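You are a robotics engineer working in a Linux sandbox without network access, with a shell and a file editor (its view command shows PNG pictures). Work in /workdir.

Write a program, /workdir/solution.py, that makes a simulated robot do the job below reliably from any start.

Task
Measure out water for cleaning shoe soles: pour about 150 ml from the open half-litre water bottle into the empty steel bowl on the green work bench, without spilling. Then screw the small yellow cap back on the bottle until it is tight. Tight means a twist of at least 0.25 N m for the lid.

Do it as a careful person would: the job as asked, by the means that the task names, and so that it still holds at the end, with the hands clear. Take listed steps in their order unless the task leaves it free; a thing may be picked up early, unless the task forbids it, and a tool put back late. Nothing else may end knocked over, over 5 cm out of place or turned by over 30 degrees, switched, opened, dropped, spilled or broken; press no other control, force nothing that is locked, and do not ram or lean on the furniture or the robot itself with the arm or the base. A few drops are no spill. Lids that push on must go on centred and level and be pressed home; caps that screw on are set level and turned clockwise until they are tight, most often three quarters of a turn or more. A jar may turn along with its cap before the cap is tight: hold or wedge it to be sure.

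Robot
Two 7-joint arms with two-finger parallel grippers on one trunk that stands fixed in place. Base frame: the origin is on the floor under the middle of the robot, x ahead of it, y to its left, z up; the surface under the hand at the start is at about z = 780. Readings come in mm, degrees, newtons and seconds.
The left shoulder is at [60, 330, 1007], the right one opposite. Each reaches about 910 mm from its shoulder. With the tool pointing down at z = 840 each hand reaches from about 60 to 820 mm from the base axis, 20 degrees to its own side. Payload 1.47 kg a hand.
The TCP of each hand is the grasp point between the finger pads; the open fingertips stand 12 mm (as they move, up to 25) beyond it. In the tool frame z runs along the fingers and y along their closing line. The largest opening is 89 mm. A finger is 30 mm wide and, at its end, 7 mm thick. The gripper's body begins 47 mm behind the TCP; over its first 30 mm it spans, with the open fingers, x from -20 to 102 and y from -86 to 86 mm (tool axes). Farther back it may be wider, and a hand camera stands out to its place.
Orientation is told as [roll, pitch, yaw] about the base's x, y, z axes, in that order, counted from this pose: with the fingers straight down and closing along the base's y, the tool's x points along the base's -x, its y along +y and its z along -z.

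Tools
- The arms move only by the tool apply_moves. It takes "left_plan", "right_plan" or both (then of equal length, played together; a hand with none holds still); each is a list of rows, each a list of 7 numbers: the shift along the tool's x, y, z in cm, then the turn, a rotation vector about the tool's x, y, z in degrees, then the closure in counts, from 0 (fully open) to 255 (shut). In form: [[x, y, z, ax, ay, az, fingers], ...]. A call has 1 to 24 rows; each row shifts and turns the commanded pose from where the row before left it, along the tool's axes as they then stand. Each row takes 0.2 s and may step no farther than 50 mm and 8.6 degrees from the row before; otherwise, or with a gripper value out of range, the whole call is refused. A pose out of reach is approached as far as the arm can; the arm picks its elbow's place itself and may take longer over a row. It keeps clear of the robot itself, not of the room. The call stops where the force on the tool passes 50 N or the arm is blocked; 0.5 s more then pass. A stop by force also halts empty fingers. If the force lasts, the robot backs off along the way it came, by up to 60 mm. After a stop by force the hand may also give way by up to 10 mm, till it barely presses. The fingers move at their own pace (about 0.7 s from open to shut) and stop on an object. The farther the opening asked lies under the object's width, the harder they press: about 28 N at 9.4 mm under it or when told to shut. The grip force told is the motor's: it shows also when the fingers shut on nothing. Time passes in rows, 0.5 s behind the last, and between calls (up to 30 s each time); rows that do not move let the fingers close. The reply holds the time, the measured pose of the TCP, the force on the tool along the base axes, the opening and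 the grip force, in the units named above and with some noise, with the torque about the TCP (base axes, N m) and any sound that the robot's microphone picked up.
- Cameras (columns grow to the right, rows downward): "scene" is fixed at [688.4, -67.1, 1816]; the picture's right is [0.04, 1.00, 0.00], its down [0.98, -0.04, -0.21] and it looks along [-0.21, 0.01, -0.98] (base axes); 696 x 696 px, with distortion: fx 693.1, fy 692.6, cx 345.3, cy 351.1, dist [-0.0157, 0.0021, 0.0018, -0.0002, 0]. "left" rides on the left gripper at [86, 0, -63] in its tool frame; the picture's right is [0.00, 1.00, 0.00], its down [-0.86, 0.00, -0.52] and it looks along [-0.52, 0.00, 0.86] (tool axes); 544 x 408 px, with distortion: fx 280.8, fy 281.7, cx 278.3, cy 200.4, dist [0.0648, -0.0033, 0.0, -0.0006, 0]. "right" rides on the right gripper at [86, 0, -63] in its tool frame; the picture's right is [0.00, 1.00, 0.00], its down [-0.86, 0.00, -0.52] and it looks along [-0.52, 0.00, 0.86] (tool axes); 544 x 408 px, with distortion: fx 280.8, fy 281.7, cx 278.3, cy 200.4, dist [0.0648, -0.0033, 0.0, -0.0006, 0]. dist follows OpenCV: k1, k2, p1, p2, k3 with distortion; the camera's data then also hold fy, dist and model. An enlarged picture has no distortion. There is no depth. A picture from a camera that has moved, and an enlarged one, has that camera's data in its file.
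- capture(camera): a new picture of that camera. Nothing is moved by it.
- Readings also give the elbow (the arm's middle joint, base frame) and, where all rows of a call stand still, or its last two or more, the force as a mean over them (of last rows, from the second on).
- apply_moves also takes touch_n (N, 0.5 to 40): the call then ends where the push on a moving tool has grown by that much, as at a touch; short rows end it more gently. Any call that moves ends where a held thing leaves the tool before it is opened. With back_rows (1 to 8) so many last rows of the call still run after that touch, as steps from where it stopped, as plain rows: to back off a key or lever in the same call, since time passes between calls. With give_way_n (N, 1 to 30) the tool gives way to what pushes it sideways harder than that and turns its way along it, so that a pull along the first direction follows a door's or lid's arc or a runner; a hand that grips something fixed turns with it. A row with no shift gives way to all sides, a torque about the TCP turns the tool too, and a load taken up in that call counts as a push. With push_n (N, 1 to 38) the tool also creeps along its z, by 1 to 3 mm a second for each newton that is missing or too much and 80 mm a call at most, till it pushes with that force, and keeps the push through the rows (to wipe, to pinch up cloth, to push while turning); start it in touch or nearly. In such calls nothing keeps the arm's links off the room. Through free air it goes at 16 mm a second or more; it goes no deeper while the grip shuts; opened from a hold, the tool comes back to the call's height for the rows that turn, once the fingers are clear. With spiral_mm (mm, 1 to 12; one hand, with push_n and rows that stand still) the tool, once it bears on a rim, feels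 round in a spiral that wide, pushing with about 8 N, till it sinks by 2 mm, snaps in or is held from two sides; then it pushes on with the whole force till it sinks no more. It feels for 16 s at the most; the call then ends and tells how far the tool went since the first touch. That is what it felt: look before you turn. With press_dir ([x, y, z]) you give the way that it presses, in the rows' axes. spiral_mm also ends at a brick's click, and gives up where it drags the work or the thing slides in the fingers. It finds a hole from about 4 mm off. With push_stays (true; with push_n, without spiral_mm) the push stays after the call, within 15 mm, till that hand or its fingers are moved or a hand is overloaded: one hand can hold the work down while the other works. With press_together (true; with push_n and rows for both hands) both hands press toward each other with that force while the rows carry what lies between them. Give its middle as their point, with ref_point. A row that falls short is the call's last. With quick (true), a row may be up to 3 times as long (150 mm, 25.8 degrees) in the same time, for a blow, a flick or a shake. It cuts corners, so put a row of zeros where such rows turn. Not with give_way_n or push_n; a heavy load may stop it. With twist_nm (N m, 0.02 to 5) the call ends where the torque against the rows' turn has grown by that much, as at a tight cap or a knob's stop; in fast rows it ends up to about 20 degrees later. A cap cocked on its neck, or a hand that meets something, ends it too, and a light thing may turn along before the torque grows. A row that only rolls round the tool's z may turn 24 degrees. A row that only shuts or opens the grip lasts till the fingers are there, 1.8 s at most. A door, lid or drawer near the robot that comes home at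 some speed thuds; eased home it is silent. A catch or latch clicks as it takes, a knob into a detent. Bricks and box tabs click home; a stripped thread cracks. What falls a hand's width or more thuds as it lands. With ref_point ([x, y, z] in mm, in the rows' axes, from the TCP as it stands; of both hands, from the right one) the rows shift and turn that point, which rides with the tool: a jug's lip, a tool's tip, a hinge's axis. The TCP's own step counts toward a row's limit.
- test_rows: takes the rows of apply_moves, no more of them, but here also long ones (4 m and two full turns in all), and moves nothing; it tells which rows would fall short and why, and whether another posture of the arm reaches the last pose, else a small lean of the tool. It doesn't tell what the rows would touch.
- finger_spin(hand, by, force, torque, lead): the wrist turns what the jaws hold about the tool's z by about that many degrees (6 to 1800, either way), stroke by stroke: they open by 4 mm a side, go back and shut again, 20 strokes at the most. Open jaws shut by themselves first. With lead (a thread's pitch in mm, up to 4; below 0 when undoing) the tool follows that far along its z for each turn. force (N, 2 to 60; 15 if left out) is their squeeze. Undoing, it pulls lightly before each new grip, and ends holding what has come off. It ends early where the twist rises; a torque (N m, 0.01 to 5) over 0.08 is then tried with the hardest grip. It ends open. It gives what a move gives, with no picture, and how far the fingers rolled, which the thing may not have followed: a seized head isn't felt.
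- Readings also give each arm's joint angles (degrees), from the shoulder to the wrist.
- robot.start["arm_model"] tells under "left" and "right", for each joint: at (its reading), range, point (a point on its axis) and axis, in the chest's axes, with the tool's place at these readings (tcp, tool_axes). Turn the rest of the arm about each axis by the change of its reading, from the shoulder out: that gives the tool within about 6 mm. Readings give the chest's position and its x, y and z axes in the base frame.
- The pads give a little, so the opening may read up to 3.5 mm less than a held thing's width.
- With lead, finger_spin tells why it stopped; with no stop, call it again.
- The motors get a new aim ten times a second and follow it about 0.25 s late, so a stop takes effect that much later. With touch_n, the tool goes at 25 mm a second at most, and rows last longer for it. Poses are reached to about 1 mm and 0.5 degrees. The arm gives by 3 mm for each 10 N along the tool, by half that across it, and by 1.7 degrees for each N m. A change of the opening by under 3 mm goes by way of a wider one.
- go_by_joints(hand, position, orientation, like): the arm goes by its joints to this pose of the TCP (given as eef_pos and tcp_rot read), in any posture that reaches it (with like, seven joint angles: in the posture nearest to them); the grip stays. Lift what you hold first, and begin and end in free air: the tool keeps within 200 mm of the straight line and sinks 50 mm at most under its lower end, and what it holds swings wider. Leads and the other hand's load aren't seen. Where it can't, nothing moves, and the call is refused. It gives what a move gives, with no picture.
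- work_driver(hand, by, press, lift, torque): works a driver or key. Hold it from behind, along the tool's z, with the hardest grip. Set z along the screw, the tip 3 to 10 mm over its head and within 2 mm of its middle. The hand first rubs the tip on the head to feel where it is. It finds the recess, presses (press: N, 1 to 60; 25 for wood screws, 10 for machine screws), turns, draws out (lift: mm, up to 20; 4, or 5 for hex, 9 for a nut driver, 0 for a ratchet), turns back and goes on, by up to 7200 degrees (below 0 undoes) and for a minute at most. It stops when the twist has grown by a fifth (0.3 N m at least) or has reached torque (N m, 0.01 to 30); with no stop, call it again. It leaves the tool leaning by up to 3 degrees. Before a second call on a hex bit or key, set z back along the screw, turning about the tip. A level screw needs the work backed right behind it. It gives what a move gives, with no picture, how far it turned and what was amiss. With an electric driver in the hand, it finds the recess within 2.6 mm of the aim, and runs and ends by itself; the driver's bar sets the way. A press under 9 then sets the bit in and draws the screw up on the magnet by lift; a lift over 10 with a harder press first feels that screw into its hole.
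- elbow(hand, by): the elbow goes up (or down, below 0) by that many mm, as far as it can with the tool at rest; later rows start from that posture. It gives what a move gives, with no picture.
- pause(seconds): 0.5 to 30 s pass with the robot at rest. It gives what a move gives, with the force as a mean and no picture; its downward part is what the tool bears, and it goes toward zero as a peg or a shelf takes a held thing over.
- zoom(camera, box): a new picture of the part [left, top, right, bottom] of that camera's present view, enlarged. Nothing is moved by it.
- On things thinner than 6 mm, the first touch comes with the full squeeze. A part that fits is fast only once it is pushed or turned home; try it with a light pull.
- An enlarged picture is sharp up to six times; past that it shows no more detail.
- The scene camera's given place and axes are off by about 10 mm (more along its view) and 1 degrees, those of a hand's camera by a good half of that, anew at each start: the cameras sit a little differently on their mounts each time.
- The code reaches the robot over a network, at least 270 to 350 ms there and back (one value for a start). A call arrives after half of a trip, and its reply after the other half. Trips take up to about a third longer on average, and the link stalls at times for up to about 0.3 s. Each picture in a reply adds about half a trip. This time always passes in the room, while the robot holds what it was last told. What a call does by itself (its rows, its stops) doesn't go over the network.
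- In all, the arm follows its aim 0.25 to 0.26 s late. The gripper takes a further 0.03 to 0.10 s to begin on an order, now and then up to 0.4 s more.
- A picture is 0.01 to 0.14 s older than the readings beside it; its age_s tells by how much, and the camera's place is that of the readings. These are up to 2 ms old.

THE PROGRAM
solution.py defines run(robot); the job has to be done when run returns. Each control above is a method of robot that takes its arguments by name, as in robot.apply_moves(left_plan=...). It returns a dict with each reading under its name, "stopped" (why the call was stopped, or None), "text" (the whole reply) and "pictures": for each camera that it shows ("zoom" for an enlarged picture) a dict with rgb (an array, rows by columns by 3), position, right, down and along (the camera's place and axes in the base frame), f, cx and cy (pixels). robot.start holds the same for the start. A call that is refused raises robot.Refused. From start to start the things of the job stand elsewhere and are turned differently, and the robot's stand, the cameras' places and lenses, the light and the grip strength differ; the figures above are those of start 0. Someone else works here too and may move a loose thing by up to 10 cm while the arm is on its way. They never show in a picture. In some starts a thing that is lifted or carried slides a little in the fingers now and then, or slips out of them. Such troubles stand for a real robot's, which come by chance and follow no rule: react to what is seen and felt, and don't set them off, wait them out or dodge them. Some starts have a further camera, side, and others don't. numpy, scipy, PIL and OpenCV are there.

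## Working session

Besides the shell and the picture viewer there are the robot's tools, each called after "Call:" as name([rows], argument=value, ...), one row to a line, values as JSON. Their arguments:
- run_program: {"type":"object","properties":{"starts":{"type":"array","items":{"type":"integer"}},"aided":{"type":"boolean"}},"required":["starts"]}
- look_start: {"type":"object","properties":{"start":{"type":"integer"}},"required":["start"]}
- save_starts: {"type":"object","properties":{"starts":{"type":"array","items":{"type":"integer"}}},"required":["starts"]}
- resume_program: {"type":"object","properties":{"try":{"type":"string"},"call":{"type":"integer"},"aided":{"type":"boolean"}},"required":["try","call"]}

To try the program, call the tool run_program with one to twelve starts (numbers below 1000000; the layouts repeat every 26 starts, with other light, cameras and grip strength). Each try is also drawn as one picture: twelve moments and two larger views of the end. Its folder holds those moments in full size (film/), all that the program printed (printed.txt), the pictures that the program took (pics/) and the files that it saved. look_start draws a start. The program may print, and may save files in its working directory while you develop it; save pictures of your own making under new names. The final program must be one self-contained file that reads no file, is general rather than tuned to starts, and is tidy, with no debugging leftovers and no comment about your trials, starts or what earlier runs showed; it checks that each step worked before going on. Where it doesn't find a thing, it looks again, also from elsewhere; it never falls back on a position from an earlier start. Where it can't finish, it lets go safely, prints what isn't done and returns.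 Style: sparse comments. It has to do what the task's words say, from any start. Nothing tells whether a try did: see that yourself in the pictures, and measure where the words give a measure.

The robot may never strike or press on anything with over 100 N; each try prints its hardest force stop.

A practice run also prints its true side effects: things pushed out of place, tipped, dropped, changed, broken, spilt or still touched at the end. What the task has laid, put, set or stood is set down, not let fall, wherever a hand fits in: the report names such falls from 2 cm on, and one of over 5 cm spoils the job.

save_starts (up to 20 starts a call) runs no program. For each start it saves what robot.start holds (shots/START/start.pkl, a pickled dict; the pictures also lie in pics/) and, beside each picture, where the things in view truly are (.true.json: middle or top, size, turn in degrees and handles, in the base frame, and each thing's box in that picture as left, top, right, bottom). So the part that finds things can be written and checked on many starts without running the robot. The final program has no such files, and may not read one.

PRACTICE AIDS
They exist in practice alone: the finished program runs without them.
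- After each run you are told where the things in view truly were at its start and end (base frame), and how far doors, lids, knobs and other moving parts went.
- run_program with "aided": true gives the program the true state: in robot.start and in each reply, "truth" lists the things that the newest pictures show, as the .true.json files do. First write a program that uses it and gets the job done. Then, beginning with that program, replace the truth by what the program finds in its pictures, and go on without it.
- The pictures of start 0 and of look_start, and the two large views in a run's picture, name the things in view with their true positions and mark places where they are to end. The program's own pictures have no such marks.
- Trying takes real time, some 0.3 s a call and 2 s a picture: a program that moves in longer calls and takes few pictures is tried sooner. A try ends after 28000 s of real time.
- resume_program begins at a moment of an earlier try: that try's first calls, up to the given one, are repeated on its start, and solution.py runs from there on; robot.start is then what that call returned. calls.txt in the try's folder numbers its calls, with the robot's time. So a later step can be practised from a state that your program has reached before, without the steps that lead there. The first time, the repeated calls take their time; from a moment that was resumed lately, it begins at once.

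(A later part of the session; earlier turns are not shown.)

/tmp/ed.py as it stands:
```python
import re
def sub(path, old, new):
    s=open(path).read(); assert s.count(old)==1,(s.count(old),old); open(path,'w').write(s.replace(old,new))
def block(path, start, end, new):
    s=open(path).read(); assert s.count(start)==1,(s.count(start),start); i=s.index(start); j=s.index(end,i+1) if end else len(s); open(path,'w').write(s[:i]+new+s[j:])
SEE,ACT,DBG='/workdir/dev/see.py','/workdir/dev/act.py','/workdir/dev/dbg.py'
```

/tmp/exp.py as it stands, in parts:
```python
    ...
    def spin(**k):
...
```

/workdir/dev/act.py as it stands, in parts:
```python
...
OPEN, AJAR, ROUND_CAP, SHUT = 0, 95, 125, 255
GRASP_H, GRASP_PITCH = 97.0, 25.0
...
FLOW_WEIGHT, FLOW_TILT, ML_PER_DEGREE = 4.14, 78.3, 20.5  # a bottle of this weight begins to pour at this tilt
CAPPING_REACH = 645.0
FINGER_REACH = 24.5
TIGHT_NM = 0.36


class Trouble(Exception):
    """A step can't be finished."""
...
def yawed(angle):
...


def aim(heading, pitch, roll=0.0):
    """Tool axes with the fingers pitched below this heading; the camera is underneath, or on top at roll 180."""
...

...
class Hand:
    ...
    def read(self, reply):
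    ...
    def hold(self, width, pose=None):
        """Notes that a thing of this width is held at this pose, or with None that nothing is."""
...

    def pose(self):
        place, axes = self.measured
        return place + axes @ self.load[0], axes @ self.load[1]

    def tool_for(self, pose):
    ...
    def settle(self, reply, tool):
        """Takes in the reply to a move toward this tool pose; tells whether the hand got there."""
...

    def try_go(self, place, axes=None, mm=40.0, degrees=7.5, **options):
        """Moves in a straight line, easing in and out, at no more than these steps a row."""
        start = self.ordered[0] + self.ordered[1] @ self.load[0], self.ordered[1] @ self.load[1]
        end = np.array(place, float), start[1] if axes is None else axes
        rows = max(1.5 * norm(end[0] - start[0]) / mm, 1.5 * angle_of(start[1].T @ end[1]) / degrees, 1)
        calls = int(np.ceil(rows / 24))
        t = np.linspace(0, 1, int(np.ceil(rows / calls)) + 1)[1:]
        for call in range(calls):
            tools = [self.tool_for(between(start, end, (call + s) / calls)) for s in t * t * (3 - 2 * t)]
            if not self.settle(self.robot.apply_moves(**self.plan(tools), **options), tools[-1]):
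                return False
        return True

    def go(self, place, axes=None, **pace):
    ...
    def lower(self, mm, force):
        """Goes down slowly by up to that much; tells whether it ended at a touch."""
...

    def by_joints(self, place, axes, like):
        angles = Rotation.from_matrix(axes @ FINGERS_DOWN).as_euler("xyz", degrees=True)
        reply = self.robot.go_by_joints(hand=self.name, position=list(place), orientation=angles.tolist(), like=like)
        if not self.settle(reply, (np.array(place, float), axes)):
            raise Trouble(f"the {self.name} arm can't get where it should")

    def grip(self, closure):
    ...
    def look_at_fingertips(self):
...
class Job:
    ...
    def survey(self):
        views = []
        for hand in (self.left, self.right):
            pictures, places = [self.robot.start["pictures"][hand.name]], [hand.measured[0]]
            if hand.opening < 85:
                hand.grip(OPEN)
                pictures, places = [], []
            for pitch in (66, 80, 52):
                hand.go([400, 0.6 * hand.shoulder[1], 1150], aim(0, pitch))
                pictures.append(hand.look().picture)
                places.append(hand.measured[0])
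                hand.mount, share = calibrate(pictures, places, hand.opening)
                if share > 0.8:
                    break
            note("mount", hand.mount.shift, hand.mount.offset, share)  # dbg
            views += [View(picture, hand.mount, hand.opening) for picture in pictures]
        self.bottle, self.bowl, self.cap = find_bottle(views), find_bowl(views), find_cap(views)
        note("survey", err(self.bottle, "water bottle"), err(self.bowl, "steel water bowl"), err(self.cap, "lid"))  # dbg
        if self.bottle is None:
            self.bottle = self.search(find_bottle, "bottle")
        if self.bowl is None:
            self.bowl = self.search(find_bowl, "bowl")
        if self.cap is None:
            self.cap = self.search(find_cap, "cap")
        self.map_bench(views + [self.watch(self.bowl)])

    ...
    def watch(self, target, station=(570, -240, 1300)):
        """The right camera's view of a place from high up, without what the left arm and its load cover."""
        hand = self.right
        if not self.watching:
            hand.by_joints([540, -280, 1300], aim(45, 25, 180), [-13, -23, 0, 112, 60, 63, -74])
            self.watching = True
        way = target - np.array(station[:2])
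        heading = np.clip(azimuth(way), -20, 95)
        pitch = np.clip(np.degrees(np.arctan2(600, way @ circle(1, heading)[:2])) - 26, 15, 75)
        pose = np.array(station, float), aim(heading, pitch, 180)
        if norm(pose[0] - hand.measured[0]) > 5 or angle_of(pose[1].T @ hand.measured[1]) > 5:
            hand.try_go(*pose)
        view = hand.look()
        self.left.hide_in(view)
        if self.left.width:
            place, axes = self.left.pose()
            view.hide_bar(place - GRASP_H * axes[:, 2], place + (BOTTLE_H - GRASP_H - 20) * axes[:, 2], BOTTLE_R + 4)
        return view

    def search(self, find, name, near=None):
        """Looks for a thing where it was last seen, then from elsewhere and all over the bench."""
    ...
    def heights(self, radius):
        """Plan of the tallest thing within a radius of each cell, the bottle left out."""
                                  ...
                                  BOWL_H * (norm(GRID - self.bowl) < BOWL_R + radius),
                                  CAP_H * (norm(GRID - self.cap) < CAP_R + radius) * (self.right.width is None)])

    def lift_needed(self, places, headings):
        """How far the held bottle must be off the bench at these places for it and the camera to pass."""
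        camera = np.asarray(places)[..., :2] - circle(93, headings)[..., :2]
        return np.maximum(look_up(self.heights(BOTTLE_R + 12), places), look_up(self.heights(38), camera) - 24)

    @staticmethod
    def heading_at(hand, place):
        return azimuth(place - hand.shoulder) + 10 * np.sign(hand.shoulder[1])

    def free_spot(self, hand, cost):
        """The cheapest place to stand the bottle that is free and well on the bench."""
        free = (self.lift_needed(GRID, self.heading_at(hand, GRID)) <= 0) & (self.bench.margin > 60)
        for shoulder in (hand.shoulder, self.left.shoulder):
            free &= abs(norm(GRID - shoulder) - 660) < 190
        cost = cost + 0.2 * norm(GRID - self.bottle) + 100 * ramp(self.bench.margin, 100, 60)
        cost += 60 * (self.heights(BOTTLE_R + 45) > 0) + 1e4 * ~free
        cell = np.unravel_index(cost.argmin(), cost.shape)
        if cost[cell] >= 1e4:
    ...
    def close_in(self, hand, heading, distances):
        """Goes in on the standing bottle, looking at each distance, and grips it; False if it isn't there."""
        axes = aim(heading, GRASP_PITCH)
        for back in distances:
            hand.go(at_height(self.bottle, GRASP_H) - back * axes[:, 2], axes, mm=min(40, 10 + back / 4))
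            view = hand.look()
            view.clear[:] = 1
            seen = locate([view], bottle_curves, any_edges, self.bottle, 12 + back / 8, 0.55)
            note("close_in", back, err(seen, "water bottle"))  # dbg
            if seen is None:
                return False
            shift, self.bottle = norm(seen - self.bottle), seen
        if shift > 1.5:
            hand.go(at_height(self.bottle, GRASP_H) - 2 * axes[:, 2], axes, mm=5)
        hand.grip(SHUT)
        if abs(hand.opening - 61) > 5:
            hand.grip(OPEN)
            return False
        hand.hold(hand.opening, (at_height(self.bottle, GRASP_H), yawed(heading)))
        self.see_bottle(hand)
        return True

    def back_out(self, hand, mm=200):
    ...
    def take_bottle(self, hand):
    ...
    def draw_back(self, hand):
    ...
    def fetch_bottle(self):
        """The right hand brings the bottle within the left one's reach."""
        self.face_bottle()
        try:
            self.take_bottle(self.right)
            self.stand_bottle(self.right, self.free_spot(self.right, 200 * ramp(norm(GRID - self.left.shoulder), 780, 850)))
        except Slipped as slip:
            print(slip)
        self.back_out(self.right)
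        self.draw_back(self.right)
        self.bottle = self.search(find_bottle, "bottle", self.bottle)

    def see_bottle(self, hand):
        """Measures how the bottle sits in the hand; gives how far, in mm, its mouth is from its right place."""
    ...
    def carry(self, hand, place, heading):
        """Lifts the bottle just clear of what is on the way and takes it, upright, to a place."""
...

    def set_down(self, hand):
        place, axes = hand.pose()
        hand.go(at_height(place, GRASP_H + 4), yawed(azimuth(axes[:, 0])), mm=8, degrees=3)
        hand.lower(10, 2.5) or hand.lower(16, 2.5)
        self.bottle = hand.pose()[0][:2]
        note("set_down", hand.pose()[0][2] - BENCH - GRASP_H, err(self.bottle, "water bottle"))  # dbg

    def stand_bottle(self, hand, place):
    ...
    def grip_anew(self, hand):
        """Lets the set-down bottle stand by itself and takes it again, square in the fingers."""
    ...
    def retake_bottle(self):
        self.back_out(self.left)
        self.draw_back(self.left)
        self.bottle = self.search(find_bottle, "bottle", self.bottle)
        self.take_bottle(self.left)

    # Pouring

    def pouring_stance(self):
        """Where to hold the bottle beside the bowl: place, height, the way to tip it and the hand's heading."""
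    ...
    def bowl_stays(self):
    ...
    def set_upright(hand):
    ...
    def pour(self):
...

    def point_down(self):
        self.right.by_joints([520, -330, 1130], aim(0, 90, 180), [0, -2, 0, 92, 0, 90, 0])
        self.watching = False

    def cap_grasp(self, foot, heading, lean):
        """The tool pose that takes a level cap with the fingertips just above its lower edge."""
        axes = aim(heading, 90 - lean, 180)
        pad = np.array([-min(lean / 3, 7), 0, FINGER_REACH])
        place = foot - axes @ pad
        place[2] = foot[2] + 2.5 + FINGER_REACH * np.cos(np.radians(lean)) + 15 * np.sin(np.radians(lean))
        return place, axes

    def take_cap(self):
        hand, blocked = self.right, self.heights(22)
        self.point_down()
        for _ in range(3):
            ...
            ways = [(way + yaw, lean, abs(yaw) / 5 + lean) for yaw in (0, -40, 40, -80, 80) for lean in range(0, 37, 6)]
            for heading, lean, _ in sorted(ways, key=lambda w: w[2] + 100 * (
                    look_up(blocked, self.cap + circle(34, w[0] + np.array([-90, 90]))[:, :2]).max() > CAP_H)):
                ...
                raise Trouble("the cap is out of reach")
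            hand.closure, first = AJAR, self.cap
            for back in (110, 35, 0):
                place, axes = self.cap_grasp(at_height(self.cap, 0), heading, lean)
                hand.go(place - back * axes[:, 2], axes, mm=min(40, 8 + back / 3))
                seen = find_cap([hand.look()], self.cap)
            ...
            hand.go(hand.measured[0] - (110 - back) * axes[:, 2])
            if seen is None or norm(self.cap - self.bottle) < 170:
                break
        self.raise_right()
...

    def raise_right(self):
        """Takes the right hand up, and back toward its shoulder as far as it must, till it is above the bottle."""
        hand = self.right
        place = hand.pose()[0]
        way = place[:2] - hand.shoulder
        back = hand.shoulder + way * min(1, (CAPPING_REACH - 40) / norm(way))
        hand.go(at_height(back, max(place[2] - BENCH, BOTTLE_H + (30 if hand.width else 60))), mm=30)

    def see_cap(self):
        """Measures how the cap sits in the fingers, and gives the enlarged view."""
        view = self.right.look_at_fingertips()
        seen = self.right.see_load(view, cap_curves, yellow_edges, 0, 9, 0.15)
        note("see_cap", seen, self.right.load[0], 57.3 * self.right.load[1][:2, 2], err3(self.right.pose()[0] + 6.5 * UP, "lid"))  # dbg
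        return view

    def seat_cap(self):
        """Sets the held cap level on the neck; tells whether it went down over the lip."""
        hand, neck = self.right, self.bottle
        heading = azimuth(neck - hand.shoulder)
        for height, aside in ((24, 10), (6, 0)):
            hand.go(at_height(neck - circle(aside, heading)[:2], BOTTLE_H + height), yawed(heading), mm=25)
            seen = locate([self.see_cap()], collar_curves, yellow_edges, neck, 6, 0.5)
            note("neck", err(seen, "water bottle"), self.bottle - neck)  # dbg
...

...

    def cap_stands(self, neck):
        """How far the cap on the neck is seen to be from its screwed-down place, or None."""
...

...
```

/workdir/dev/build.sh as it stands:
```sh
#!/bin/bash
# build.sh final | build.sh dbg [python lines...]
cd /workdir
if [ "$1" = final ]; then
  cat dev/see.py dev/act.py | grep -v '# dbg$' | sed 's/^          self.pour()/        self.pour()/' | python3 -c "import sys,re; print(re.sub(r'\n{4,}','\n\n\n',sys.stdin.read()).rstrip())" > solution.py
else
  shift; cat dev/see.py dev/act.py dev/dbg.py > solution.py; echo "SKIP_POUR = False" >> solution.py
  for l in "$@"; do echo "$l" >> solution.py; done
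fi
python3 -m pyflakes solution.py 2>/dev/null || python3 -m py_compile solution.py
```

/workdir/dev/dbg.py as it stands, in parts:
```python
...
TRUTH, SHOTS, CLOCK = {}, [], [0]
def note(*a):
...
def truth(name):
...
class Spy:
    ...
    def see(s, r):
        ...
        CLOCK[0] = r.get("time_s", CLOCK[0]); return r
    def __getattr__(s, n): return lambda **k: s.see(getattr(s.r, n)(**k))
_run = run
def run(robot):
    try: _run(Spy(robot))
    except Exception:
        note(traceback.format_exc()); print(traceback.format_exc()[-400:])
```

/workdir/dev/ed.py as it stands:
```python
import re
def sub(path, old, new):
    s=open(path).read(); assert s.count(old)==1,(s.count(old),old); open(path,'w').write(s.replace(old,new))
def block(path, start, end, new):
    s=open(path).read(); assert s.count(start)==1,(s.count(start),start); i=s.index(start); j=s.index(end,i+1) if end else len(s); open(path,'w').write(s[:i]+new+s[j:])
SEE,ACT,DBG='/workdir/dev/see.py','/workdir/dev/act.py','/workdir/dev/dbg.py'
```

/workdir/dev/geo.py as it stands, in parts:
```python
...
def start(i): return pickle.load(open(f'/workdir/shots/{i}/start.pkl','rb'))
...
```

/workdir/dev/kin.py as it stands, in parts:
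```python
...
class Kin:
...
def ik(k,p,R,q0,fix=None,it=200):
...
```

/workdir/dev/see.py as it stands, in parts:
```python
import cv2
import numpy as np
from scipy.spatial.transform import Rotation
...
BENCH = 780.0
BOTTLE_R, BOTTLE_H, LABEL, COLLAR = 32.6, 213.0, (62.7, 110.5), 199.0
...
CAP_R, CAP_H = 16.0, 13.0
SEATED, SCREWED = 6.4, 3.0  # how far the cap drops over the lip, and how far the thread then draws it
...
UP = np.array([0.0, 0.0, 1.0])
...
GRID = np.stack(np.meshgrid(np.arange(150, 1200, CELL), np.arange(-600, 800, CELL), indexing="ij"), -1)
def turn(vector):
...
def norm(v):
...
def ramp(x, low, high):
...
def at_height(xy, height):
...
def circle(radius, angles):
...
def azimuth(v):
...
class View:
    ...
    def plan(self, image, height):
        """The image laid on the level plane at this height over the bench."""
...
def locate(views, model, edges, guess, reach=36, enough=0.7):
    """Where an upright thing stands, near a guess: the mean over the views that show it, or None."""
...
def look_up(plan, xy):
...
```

View /workdir/view/s.jpg

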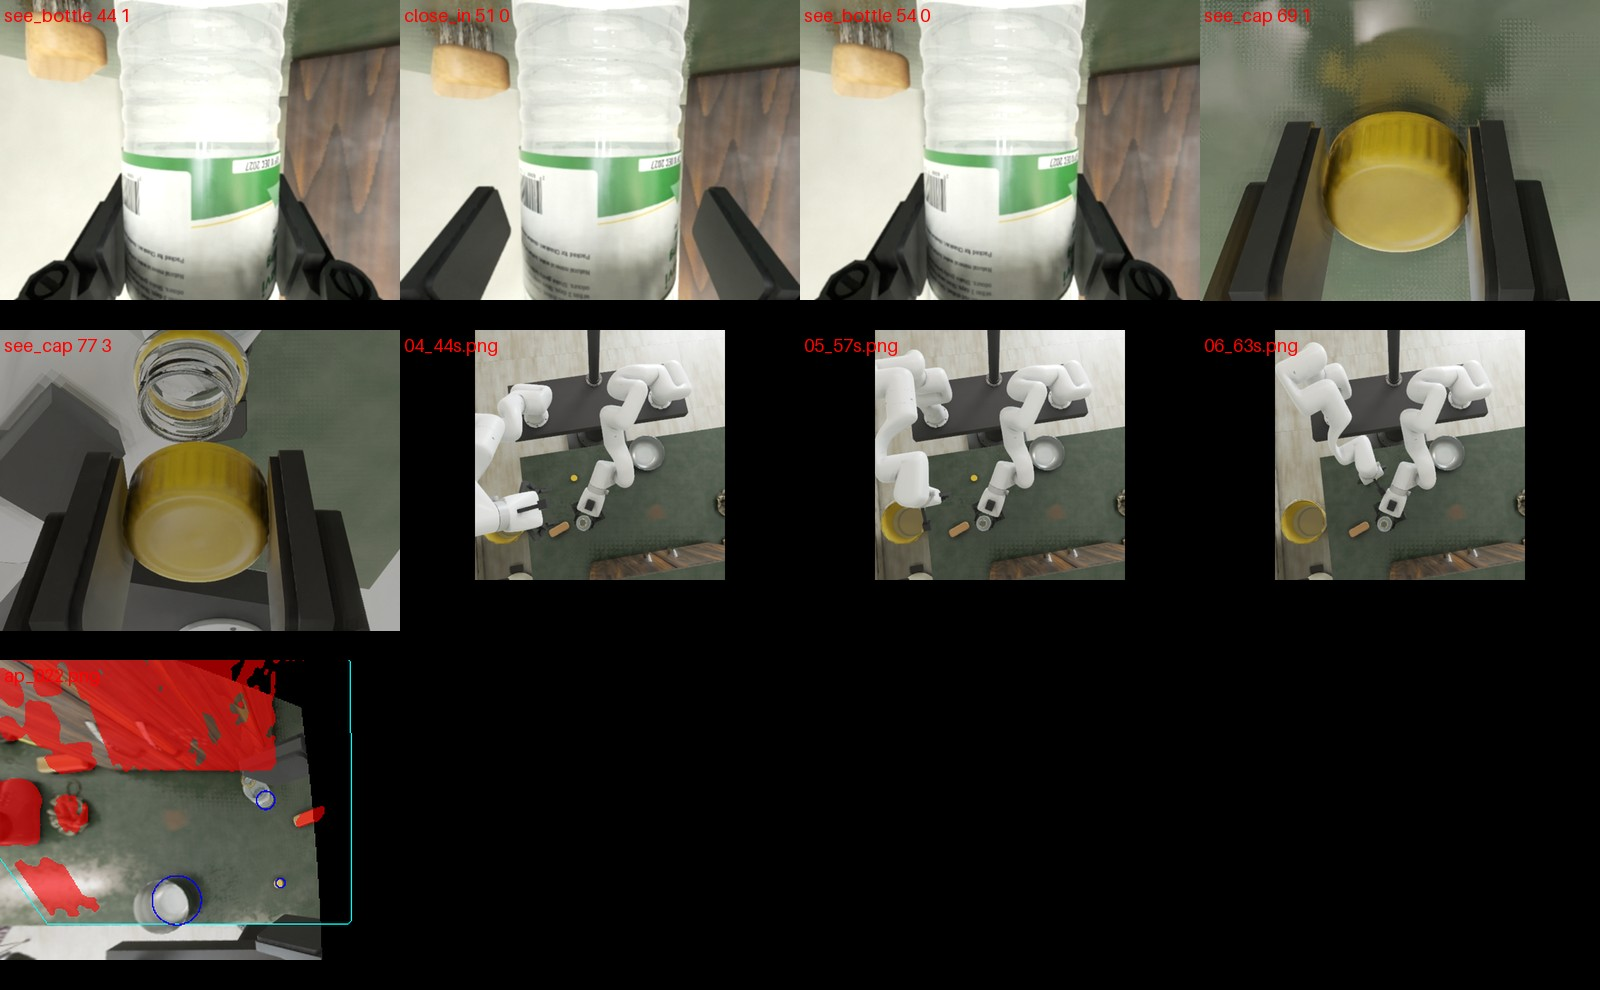

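```bash
cd /workdir && sed -n 30,56p runs/013_start52/calls.txt | tr '\n' ';'; cat > solution.py <<'E'
import numpy as np
def run(robot):
    r = robot.start
    for i in range(7):
        r = robot.pause(seconds=5)
        c = robot.capture(camera="left")
        b = [t for t in c["truth"] if t["name"] == "water bottle"][0]
        print(r["time_s"], r["left_mean force"], r["left_wrist_torque"], r["left_opening"], r["left_finger_force"], r["left_eef_pos"], b["centre"], b["tilt"])
E
```

```text
30 41.5 s capture;31 44.1 s apply_moves;32 44.4 s capture;33 46.4 s apply_moves;34 48.8 s apply_moves;35 50.2 s apply_moves;36 51.2 s apply_moves;37 51.5 s capture;38 53.6 s apply_moves;39 54.0 s capture;40 57.1 s go_by_joints;41 57.4 s test_rows;42 60.6 s apply_moves;43 61.0 s capture;44 63.1 s apply_moves;45 63.5 s capture;46 65.9 s apply_moves;47 66.2 s capture;48 67.8 s apply_moves;49 69.3 s apply_moves;50 69.8 s zoom;51 73.3 s apply_moves;52 76.7 s apply_moves;53 77.1 s zoom;54 78.7 s apply_moves;55 79.0 s zoom;56 80.5 s apply_moves;
```

Call:
resume_program(try="013_start52", call=39, aided=true)

```text
start 52: the program ran to its end; ended at 98 s after 14 calls; force stops 0; side effects: bottle is still touched; picture: runs/014_start52/film.png
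truly, at the start (base frame, mm): water bottle middle [715.0, -131.0, 886.0], turned 179.0 degrees; steel water bowl middle [362.0, 180.0, 813.0], turned 24.0 degrees; right small cupboard door middle [824.0, -19.0, 1002.0], turned to 0.0 degrees (shut 0.0, open 112.0); lid middle [420.0, -180.0, 786.0], turned -90.0 degrees; left small cupboard door middle [824.0, 259.0, 1002.0], turned to 0.0 degrees (shut 0.0, open 112.0)
truly, at the end (base frame, mm): water bottle middle [636.0, -162.0, 886.0], turned 170.0 degrees; steel water bowl middle [362.0, 180.0, 813.0], turned 24.0 degrees; sole brush middle [646.0, -280.0, 797.0], turned -70.0 degrees; lid middle [420.0, -180.0, 786.0], turned -90.0 degrees; right small cupboard door middle [824.0, -19.0, 1002.0], turned to 0.0 degrees (shut 0.0, open 112.0)
truly, parts that move: right small cupboard door turns from 0 (shut) to 112 (open) degrees: 0 at the start, 0 to 0 on the way, 0 at the end; left small cupboard door turns from 0 (shut) to 112 (open) degrees: 0 at the start, 0 to 0 on the way, 0 at the end; right bench drawer slides from 0 (shut) to 330 (open) mm: 0 at the start, 0 to 0 on the way, 0 at the end
60.0 [0.13, 0.06, 2.55] [0.01, 0.03, -0.03] 59.8 28.1 [631.0, -158.2, 879.0] [636.0, -162.0, 886.0] 0
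66.3 [0.07, 0.01, 2.39] [0.01, 0.03, 0.01] 59.8 28.2 [631.0, -158.2, 879.0] [636.0, -162.0, 886.0] 0
72.6 [0.15, -0.01, 2.58] [0.01, 0.04, 0.0] 59.8 27.7 [631.0, -158.2, 879.0] [636.0, -162.0, 886.0] 0
78.9 [0.23, -0.05, 2.44] [0.02, 0.04, 0.01] 59.8 27.7 [631.0, -158.2, 879.0] [636.0, -162.0, 886.0] 0
85.2 [0.27, 0.06, 2.46] [0.03, 0.03, 0.02] 59.8 27.9 [631.0, -158.2, 879.0] [636.0, -162.0, 886.0] 0
91.5 [0.25, 0.08, 2.55] [0.05, -0.02, -0.02] 59.8 27.9 [631.0, -158.2, 879.0] [636.0, -162.0, 886.0] 0
97.7 [0.2, 0.0, 2.48] [0.02, 0.01, 0.02] 59.8 27.6 [631.0, -158.2, 878.9] [636.0, -162.0, 886.0] 0
```

```bash
cd /workdir && python3 - <<'E'
import sys; sys.path.insert(0,'/workdir/dev')
from ed import *
sub(DBG,'''    def __getattr__(s, n): return lambda **k: s.see(getattr(s.r, n)(**k))''','''    def __getattr__(s, n):
        def call(**k):
            r = s.see(getattr(s.r, n)(**k))
            with open("trace.txt", "a") as f:
                if "left_eef_pos" in r:
                    print(f"{CLOCK[0]:.0f}", n[:5], "".join(a[0] for a in k if a.endswith("plan")), *[x for h in ("left", "right") for x in (h[0].upper(), np.round(r[h + "_eef_pos"]).astype(int), np.array(r[h + "_wrist_force"]), r[h + "_opening"])],
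                          {a: b for a, b in r.items() if "sound" in a or "heard" in a or "micro" in a} or "", file=f)
                elif r.get("truth"): print(f"{CLOCK[0]:.0f}", "    ", [(t["name"][-6:], t["centre"], t["tilt"]) for t in r["truth"] if t["name"] in ("water bottle", "lid")], file=f)
            return r
        return call''')
E
dev/build.sh dbg "SKIP_POUR = True"
```

```text
(no output)
```

Call:
run_program(starts=[52], aided=true)

```text
start 52: the program ran to its end; ended at 134 s after 66 calls; force stops 0; side effects: none; picture: runs/015_start52/film.png
truly, at the start (base frame, mm): water bottle middle [715.0, -131.0, 886.0], turned 179.0 degrees; steel water bowl middle [362.0, 180.0, 813.0], turned 24.0 degrees; right small cupboard door middle [824.0, -19.0, 1002.0], turned to 0.0 degrees (shut 0.0, open 112.0); lid middle [420.0, -180.0, 786.0], turned -90.0 degrees; left small cupboard door middle [824.0, 259.0, 1002.0], turned to 0.0 degrees (shut 0.0, open 112.0)
truly, at the end (base frame, mm): water bottle middle [636.0, -161.0, 886.0], turned 164.0 degrees; steel water bowl middle [362.0, 180.0, 813.0], turned 24.0 degrees; lid middle [636.0, -161.0, 990.0], turned -3.0 degrees; right small cupboard door middle [824.0, -19.0, 1002.0], turned to 0.0 degrees (shut 0.0, open 112.0); sole brush middle [646.0, -280.0, 797.0], turned -70.0 degrees
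truly, parts that move: right small cupboard door turns from 0 (shut) to 112 (open) degrees: 0 at the start, 0 to 0 on the way, 0 at the end; left small cupboard door turns from 0 (shut) to 112 (open) degrees: 0 at the start, 0 to 0 on the way, 0 at the end
```

```bash
cd /workdir && awk '$1>=48' runs/015_start52/trace.txt | cut -c1-150
```

```text
50 apply l L [ 632 -159  880] [ 0.3  0.1 -2.4] 60.1 R [ 570 -241 1300] [-1.   0.1 -0.7] 88.6 
51 apply l L [ 632 -159  881] [-0.5 -0.4  0. ] 88.4 R [ 569 -241 1300] [-0.2  0.1  0.2] 88.6 
52 apply l L [ 629 -157  878] [0.2 0.2 0.4] 88.4 R [ 569 -241 1300] [-0.5  0.   0. ] 88.6 
52      [('bottle', [635.0, -161.0, 886.0], 0), ('lid', [420.0, -180.0, 786.0], 0)]
55 apply l L [ 628 -157  878] [-0.7  0.2 -0.8] 59.8 R [ 569 -241 1300] [ 0.   0.4 -0.2] 88.6 
55      [('bottle', [635.0, -161.0, 886.0], 0), ('lid', [420.0, -180.0, 786.0], 0)]
58 go_by  L [ 629 -158  878] [ 0.7 -1.2  0.1] 59.8 R [ 520 -330 1131] [ 0.5 -0.1  0.7] 88.6 
58      [('bottle', [635.0, -161.0, 886.0], 0), ('lid', [420.0, -180.0, 786.0], 0)]
62 apply r L [ 628 -158  878] [ 0.4 -0.4 -0.2] 59.8 R [ 418 -179  917] [0.  0.2 0.4] 55.8 
62      [('bottle', [635.0, -161.0, 886.0], 0), ('lid', [420.0, -180.0, 786.0], 0)]
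64 apply r L [ 633 -152  877] [5.2 4.9 0.9] 59.6 R [ 422 -182  844] [-5.1 -5.7  8.3] 55.8 
64      [('bottle', [640.0, -156.0, 886.0], 0), ('lid', [420.0, -180.0, 786.0], 0)]
67 apply r L [ 628 -158  877] [ 0.7 -0.6 -0.2] 59.6 R [ 421 -179  806] [ 0.  -0.5  0.2] 55.8 
67      [('bottle', [636.0, -162.0, 887.0], 1), ('lid', [420.0, -180.0, 786.0], 0)]
69 apply r L [ 629 -158  878] [-0.4  0.   0.5] 59.6 R [ 420 -179  806] [0.5 0.  0. ] 31.4 
70 apply r L [ 630 -157  880] [2.9 0.5 1.2] 59.6 R [ 418 -181  817] [-2.9 -0.1 -6. ] 31.4 
70      [('bottle', [637.0, -161.0, 889.0], 2), ('lid', [417.0, -181.0, 798.0], 1)]
74 apply r L [ 629 -158  878] [-0.4  0.6 -4.5] 59.1 R [ 418 -180 1049] [ 0.3  0.8 -0.8] 31.4 
78 apply r L [ 629 -158  878] [-0.1 -0.6 -4.8] 59.1 R [ 625 -162 1043] [0.  1.  0.6] 31.4 
78      [('bottle', [635.0, -161.0, 891.0], 1), ('lid', [624.0, -162.0, 1023.0], 2)]
80 apply r L [ 629 -158  878] [ 0.4 -0.3 -5.1] 59.1 R [ 634 -160 1025] [0.3 0.9 0.5] 31.4 
80      [('bottle', [635.0, -161.0, 891.0], 1), ('lid', [633.0, -160.0, 1006.0], 2)]
82 apply r L [ 629 -158  877] [-0.2 -0.4 -5.1] 59.1 R [ 633 -161 1023] [0.  0.3 0.6] 31.4 
84 apply r L [ 630 -157  876] [ 0.   0.  -4.2] 59.1 R [ 633 -160 1022] [ 0.5  0.2 -0.8] 31.4 
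97 apply r L [ 630 -158  874] [-1.1 -1.1 -4.5] 59.1 R [ 637 -164 1013] [0.5 0.9 0.4] 31.4 
99 apply r L [ 630 -158  874] [ 1.3  1.  -1.2] 59.1 R [ 637 -164 1013] [ 1.4  1.  -0.5] 45.5 
100 apply r L [ 630 -158  874] [ 0.6  0.7 -1.2] 59.1 R [ 636 -164 1013] [ 0.3 -0.2  0.9] 45.5 
100      [('bottle', [636.0, -162.0, 887.0], 1), ('lid', [636.0, -163.0, 993.0], 1)]
127 finge  L [ 629 -158  873] [ 0.2 -0.9 -1. ] 59.1 R [ 636 -163 1010] [ 0.1 -0.1 -1.7] 47.5 
127      [('bottle', [636.0, -161.0, 887.0], 0), ('lid', [636.0, -162.0, 990.0], 0)]
129 apply r L [ 629 -158  874] [ 0.2 -0.7 -0.6] 59.1 R [ 635 -163 1053] [-0.8  0.  -1. ] 45.3 
130 apply l L [ 629 -158  874] [ 0.6 -0.2  0. ] 88.5 R [ 635 -163 1054] [ 0.2  0.4 -0.4] 45.3 
133 apply l L [474 -68 957] [-0.7 -0.6  0.3] 88.5 R [ 635 -163 1054] [0.7 0.1 0.1] 45.3 
```

```bash
cd /workdir
cat > /tmp/e2.py <<'E'
import sys; sys.path.insert(0,'/workdir/dev')
from ed import *
sub(SEE,"import cv2\n","import re\n\nimport cv2\n")
sub(ACT,"TIGHT_NM = 0.36\n","TIGHT_NM, TWIST_NM = 0.3, 0.4\n")
sub(ACT,"CAPPING_REACH = 645.0\n","CAPPING_REACH = (400.0, 645.0)\n")
sub(ACT,'''    def pose(self):
        place, axes = self.measured
        return place + axes @ self.load[0], axes @ self.load[1]
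''','''    def pose(self, tool=None):
        place, axes = tool or self.measured
        return place + axes @ self.load[0], axes @ self.load[1]
''')
sub(ACT,"        start = self.ordered[0] + self.ordered[1] @ self.load[0], self.ordered[1] @ self.load[1]\n","        start = self.pose(self.ordered)\n")
sub(ACT,"degrees=7.5, **options):","degrees=7.5):")
sub(ACT,"self.robot.apply_moves(**self.plan(tools), **options)","self.robot.apply_moves(**self.plan(tools))")
sub(ACT,"            hand.try_go(*pose)\n","            hand.try_go(*hand.pose(pose))\n")
sub(ACT,'''            for pitch in (66, 80, 52):
                hand.go([400, 0.6 * hand.shoulder[1], 1150], aim(0, pitch))
''','''            side = np.sign(hand.shoulder[1])
            for outward, pitch in ((0, 66), (55, 52), (0, 80)):
                hand.go([400, side * (200 + outward), 1150], aim(side * outward, pitch))
''')
sub(ACT,'''        hand.hold(hand.opening, (at_height(self.bottle, GRASP_H), yawed(heading)))
        self.see_bottle(hand)
''','''        hand.hold(hand.opening, (at_height(self.bottle, GRASP_H) + circle(2, heading), yawed(heading)))
''')
sub(ACT,'''        hand.go(at_height(place, GRASP_H + 4), yawed(azimuth(axes[:, 0])), mm=8, degrees=3)
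        hand.lower(10, 2.5) or hand.lower(16, 2.5)
''','''        hand.go(at_height(place, GRASP_H + 9), yawed(azimuth(axes[:, 0])), mm=8, degrees=3)
        if not (hand.lower(15, 2.5) or hand.lower(16, 2.5)):
            print("the bench wasn't felt under the bottle")
''')
sub(ACT,'''        """The right hand brings the bottle within the left one's reach."""
''','''        """The right hand brings the bottle within the left one's reach."""
        if self.right.width:
            self.put_cap_down()
''')
sub(ACT,"    def point_down(self):\n        self.right.by_joints([520, -330, 1130], aim(0, 90, 180), [0, -2, 0, 92, 0, 90, 0])\n        self.watching = False\n",
'''    def point_down(self):
        self.right.by_joints([500, -400, 1130], aim(-9, 90, 180), [9, -3, 0, 91, 0, 90, 0])
        self.watching = False

    def crowded(self, bottle):
        """Whether the left hand, holding the bottle there, is in the right one's way to the cap."""
        left = circle(1, self.heading_at(self.left, bottle))[..., :2]
        right = circle(1, azimuth(self.cap - self.right.shoulder))[:2]
        return np.min([norm(bottle - a * left - self.cap + b * right) for a in range(0, 301, 75) for b in (0, 100)], 0) < 215

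    def above(self, place, height):
        """The place at this height, drawn in as far as the right arm needs to point down there."""
        way = place[:2] - self.right.shoulder
        return at_height(self.right.shoulder + way * min(1, 600 / norm(way)), height)
''')
sub(ACT,"            hand.closure, first = AJAR, self.cap\n","            hand.closure, first = AJAR, self.cap\n            if hand.measured[0][2] > BENCH + BOTTLE_H:\n                hand.go(self.above(self.cap, BOTTLE_H + 100), axes)\n")
sub(ACT,"            if seen is None or norm(self.cap - self.bottle) < 170:\n","            if seen is None or self.crowded(self.bottle):\n")
block(ACT,"    def raise_right(self):","    def see_cap(self):",'''    def raise_right(self):
        place = self.right.pose()[0]
        if place[2] < BENCH + BOTTLE_H + 60:
            self.right.go(self.above(place, BOTTLE_H + 70) if place[2] < BENCH + 150 else at_height(place, BOTTLE_H + 70), mm=25)

    def put_cap_down(self):
        hand = self.right
        self.raise_right()
        self.point_down()
        taken = (self.heights(50) > 0) | (self.bench.margin < 50) | (norm(GRID - self.bottle) < 160)
        cost = norm(GRID - self.cap) + 1e4 * taken + 1e3 * (norm(GRID - hand.shoulder) > CAPPING_REACH[1])
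        self.cap = GRID[np.unravel_index(cost.argmin(), cost.shape)].copy()
        hand.go(self.above(self.cap, BOTTLE_H + 70), yawed(azimuth(self.cap - hand.shoulder)), mm=25)
        hand.go(at_height(self.cap, 14), mm=25)
        hand.lower(20, 3.0)
        hand.grip(AJAR)
        self.raise_right()

''')
sub(ACT,"seen = locate([self.see_cap()], collar_curves, yellow_edges, neck, 6, 0.5)","seen = locate([self.see_cap()], collar_curves, yellow_edges, neck, 6 + aside / 2, 0.5)")
block(ACT,"    def cap_stands(self, neck):",None,'''    def cap_gap(self, neck):
        """How far the cap on the neck is seen to be from its screwed-down place, or None."""
        view = self.right.look_at_fingertips()
        view.clear[:] = 1
        collar, top = (locate([view], model, yellow_edges, neck, 6, 0.5) for model in (collar_rim_curves, cap_top_curves))
        note("gap", None if collar is None or top is None else norm(top - collar), truth("lid"))  # dbg
        return None if collar is None or top is None else norm(top - collar)

    def tighten(self):
        """Screws the seated cap down; tells whether it held the twist twice running and is seen to be down."""
        hand = self.right
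        neck = hand.pose()[0][:2]
        heading = azimuth(neck - hand.shoulder)
        hand.grip(ROUND_CAP)
        rolled, held = 0.0, 0
        for _ in range(4):
            foot = at_height(neck, BOTTLE_H - SEATED - min(rolled / 120, SCREWED))
            hand.go(*self.cap_grasp(foot, heading, 0), mm=5)
            turned, twist = hand.spin(450 if held == 0 else 60, torque=TWIST_NM)
            note("spin", turned, twist, truth("lid"), truth("water bottle"))  # dbg
            rolled += turned
            held = 0 if twist < TIGHT_NM else 1 if twist == TWIST_NM and turned > 25 else held + 1
            if held == 2 or rolled > 700:
                break
        gap = self.cap_gap(neck)
        return held == 2 and (rolled > 180 if gap is None else gap < 1.9)

    def undo_cap(self):
        hand = self.right
        hand.spin(-720)
        if abs(hand.opening - 2 * CAP_R) > 5:
            raise Trouble("the cap is stuck askew")
        place, axes = hand.measured
        hand.closure = SHUT
        hand.hold(hand.opening, (place - (FINGER_REACH + 2.5) * UP, yawed(azimuth(axes[:, 0]))))

    def cap_bottle(self):
        near, far = CAPPING_REACH
        reach = norm(GRID - self.right.shoulder)
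        awkward = (reach < near) | (reach > far)
        strain = 40 * ramp(reach, far - 60, far)
        for _ in range(8):
            try:
                if not self.left.width:
                    self.retake_bottle()
                if not self.right.width:
                    self.cap = self.search(find_cap, "cap", self.cap)
                    if self.off_bench(self.left) or self.crowded(self.bottle):
                        self.stand_bottle(self.left, self.free_spot(self.left, strain + 400 * awkward + 1e4 * self.crowded(GRID)))
                        self.grip_anew(self.left)
                    if not self.take_cap():
                        continue
                    self.raise_right()
                if look_up(awkward, self.bottle) or self.watching:
                    self.point_down()
                if look_up(awkward, self.bottle):
                    self.stand_bottle(self.left, self.free_spot(self.left, strain + 1e4 * awkward))
                    self.grip_anew(self.left)
                if self.seat_cap():
                    if self.tighten():
                        print("The cap is screwed down tight.")
                        return
                    self.undo_cap()
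            except Slipped as slip:
                print(slip)
            self.raise_right()
        raise Trouble("the cap won't go on")

    # The whole job

    def let_go_of_bottle(self, hand):
        if hand.width and self.off_bench(hand):
            self.set_upright(hand)
            try:
                self.stand_bottle(hand, self.free_spot(hand, 0))
            except Trouble:
                self.set_down(hand)
        self.back_out(hand)

    def clear_right(self):
        if (self.right.width or 0) > 3 * CAP_R:
            self.let_go_of_bottle(self.right)
        self.raise_right()

    def clear_left(self):
        self.let_go_of_bottle(self.left)
        if self.right.width:
            self.draw_back(self.left)
            self.put_cap_down()

    def let_go(self):
        for step in (self.clear_right, self.clear_left):
            try:
                step()
            except (Trouble, self.robot.Refused) as trouble:
                print(f"While letting go: {trouble}.")

    def run(self):
        self.survey()
        self.take_bottle(self.left)
        if not SKIP_POUR:  # dbg
          self.pour()
        self.to_do.pop(0)
        self.cap_bottle()
        self.to_do.pop(0)


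def run(robot):
    job = Job(robot)
    try:
        job.run()
    except (Trouble, robot.Refused) as trouble:
        print(f"Not done: {' and '.join(job.to_do)}, because {trouble}.")
    finally:
        job.let_go()
''')
sub(ACT,"    def set_down(self, hand):",'''    @staticmethod
    def off_bench(hand):
        return hand.pose()[0][2] > BENCH + GRASP_H + 5

    def set_down(self, hand):''')
sub(ACT,"    def by_joints(self",'''    def spin(self, by, **options):
        """Turns a cap along its thread; gives how far the fingers rolled and the twist that stopped them."""
        reply = self.robot.finger_spin(hand=self.name, by=by, lead=float(np.copysign(SCREWED, by)), **options)
        self.settle(reply, self.ordered)
        self.ordered = self.measured
        why = reply["stopped"] or ""
        slipping = re.search(r"at about ([\\d.]+) N m", why)
        twist = options.get("torque", 0) if "torque asked for" in why else float(slipping[1]) if slipping else 0
        return reply.get("fingers rolled", 0), twist

    def by_joints(self''')
sub(ACT,"        self.take_bottle(self.left)\n        if not SKIP_POUR:  # dbg\n","        self.take_bottle(self.left)\n        if SKIP_POUR: self.carry(self.left, *(lambda s: (s[0][:2], s[2]))(self.pouring_stance())); self.bowl_stays()  # dbg\n        if not SKIP_POUR:  # dbg\n")
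E
python3 /tmp/e2.py && python3 - <<'E'
import sys; sys.path.insert(0,'/workdir/dev')
from kin import *
k=Kin(start(1)['arm_model']['right'])
import see
R=see.turn([0,0,-9])@np.diag([-1.,1,-1])@see.turn([0,0,180])
print(ik(k,np.array([500,-400,1130.]),R,[9,-3,0,91,0,90,0],fix=2))
E
dev/build.sh dbg "SKIP_POUR = True"
```

```text
[-9.04 -5.12  0.   95.83  0.   89.29 -0.04]
```

```bash
cd /workdir && python3 - <<'E'
import sys; sys.path.insert(0,'/workdir/dev')
from ed import *
sub(ACT,"[9, -3, 0, 91, 0, 90, 0]","[-9, -5, 0, 96, 0, 89, 0]")
sub(ACT,'''            self.let_go_of_bottle(self.right)
        self.raise_right()
''','''            self.let_go_of_bottle(self.right)
        self.raise_right()
        self.point_down()
''')
sub(ACT,'''        hand = self.right
        self.raise_right()
        self.point_down()
        taken''','''        hand = self.right
        self.point_down()
        taken''')
E
dev/build.sh dbg "SKIP_POUR = True"; cat > dev/sum.py <<'E'
import sys,glob,re,os
import numpy as np
for d in sorted(glob.glob('/workdir/runs/'+sys.argv[1]),key=lambda d:(d.split('/')[-1][:3],int(d.split('start')[1]))):
    L=open(d+'/dbg.txt').read().splitlines(); out=[]; n=int(d.split('start')[1])
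    for l in L:
        w=l.split()
        if len(w)<2: continue
        k=w[1]; nums=[float(x) for x in re.findall(r'-?\d+\.?\d*',l[len(w[0])+len(k)+1:])]
        if k=='mount' and nums[-1]<.8: out.append(f'cal{nums[-1]}')
        elif k=='carry': out.append(f'c{nums[5]:.0f}')
        elif k=='stance': out.append(f'st(h{nums[2]-780:.0f},x{nums[3]-nums[4]:.0f})')
        elif k=='see_bottle':
            if w[2]=='False': out.append('unseen')
            elif np.linalg.norm(nums[3:6])>12: out.append(f'slid{np.linalg.norm(nums[3:6]):.0f}@{w[0]}')
        elif k in('close_in','cap','bowl','neck','survey') and 'None' in l: out.append(f'{k}None@{w[0]}')
        elif k=='see_cap' and w[2]=='False': out.append('capunseen')
        elif k=='set_down' and abs(nums[0])>3: out.append(f'down{nums[0]}')
        elif k in('seat','spiral'): out.append(f'{k}{nums[0]:.1f}')
        elif k=='spin': out.append(f'spin{nums[0]:.0f}/{nums[1]}')
        elif k=='gap': out.append('gap'+w[2])
        elif k=='pour': out.append(f'p{nums[3]:.0f}')
        elif k=='full': out.append(f'full{nums[0]}')
        elif k=='off' and not re.search('twist at the wrist|it sank',l): out.append(f'OFF{w[2][0]}@{w[0]}')
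        elif k.startswith('Traceback'): out.append('CRASH')
    for l in open(d+'/trace.txt'):
        m=re.findall(r'\[([^\]]*)\]',l)
        if ' L ' in l:
            f=[np.array(m[i].split(),float) for i in(1,3)]
            if max(np.linalg.norm(x[:2]) for x in f)>3.5 or max(abs(x[2]) for x in f)>9: out.append(f'F@{l.split()[0]}')
            if '{' in l: out.append(l[l.index('{'):].strip()[:60]+'@'+l.split()[0])
    print(n,f'L{n%26}',*out)
E
python3 dev/sum.py '015*'
```

```text
52 L0 cal0.59 cal0.78 OFFr@40 c13 seat-2.0 spiral6.5 spin265/4.0 F@64
```

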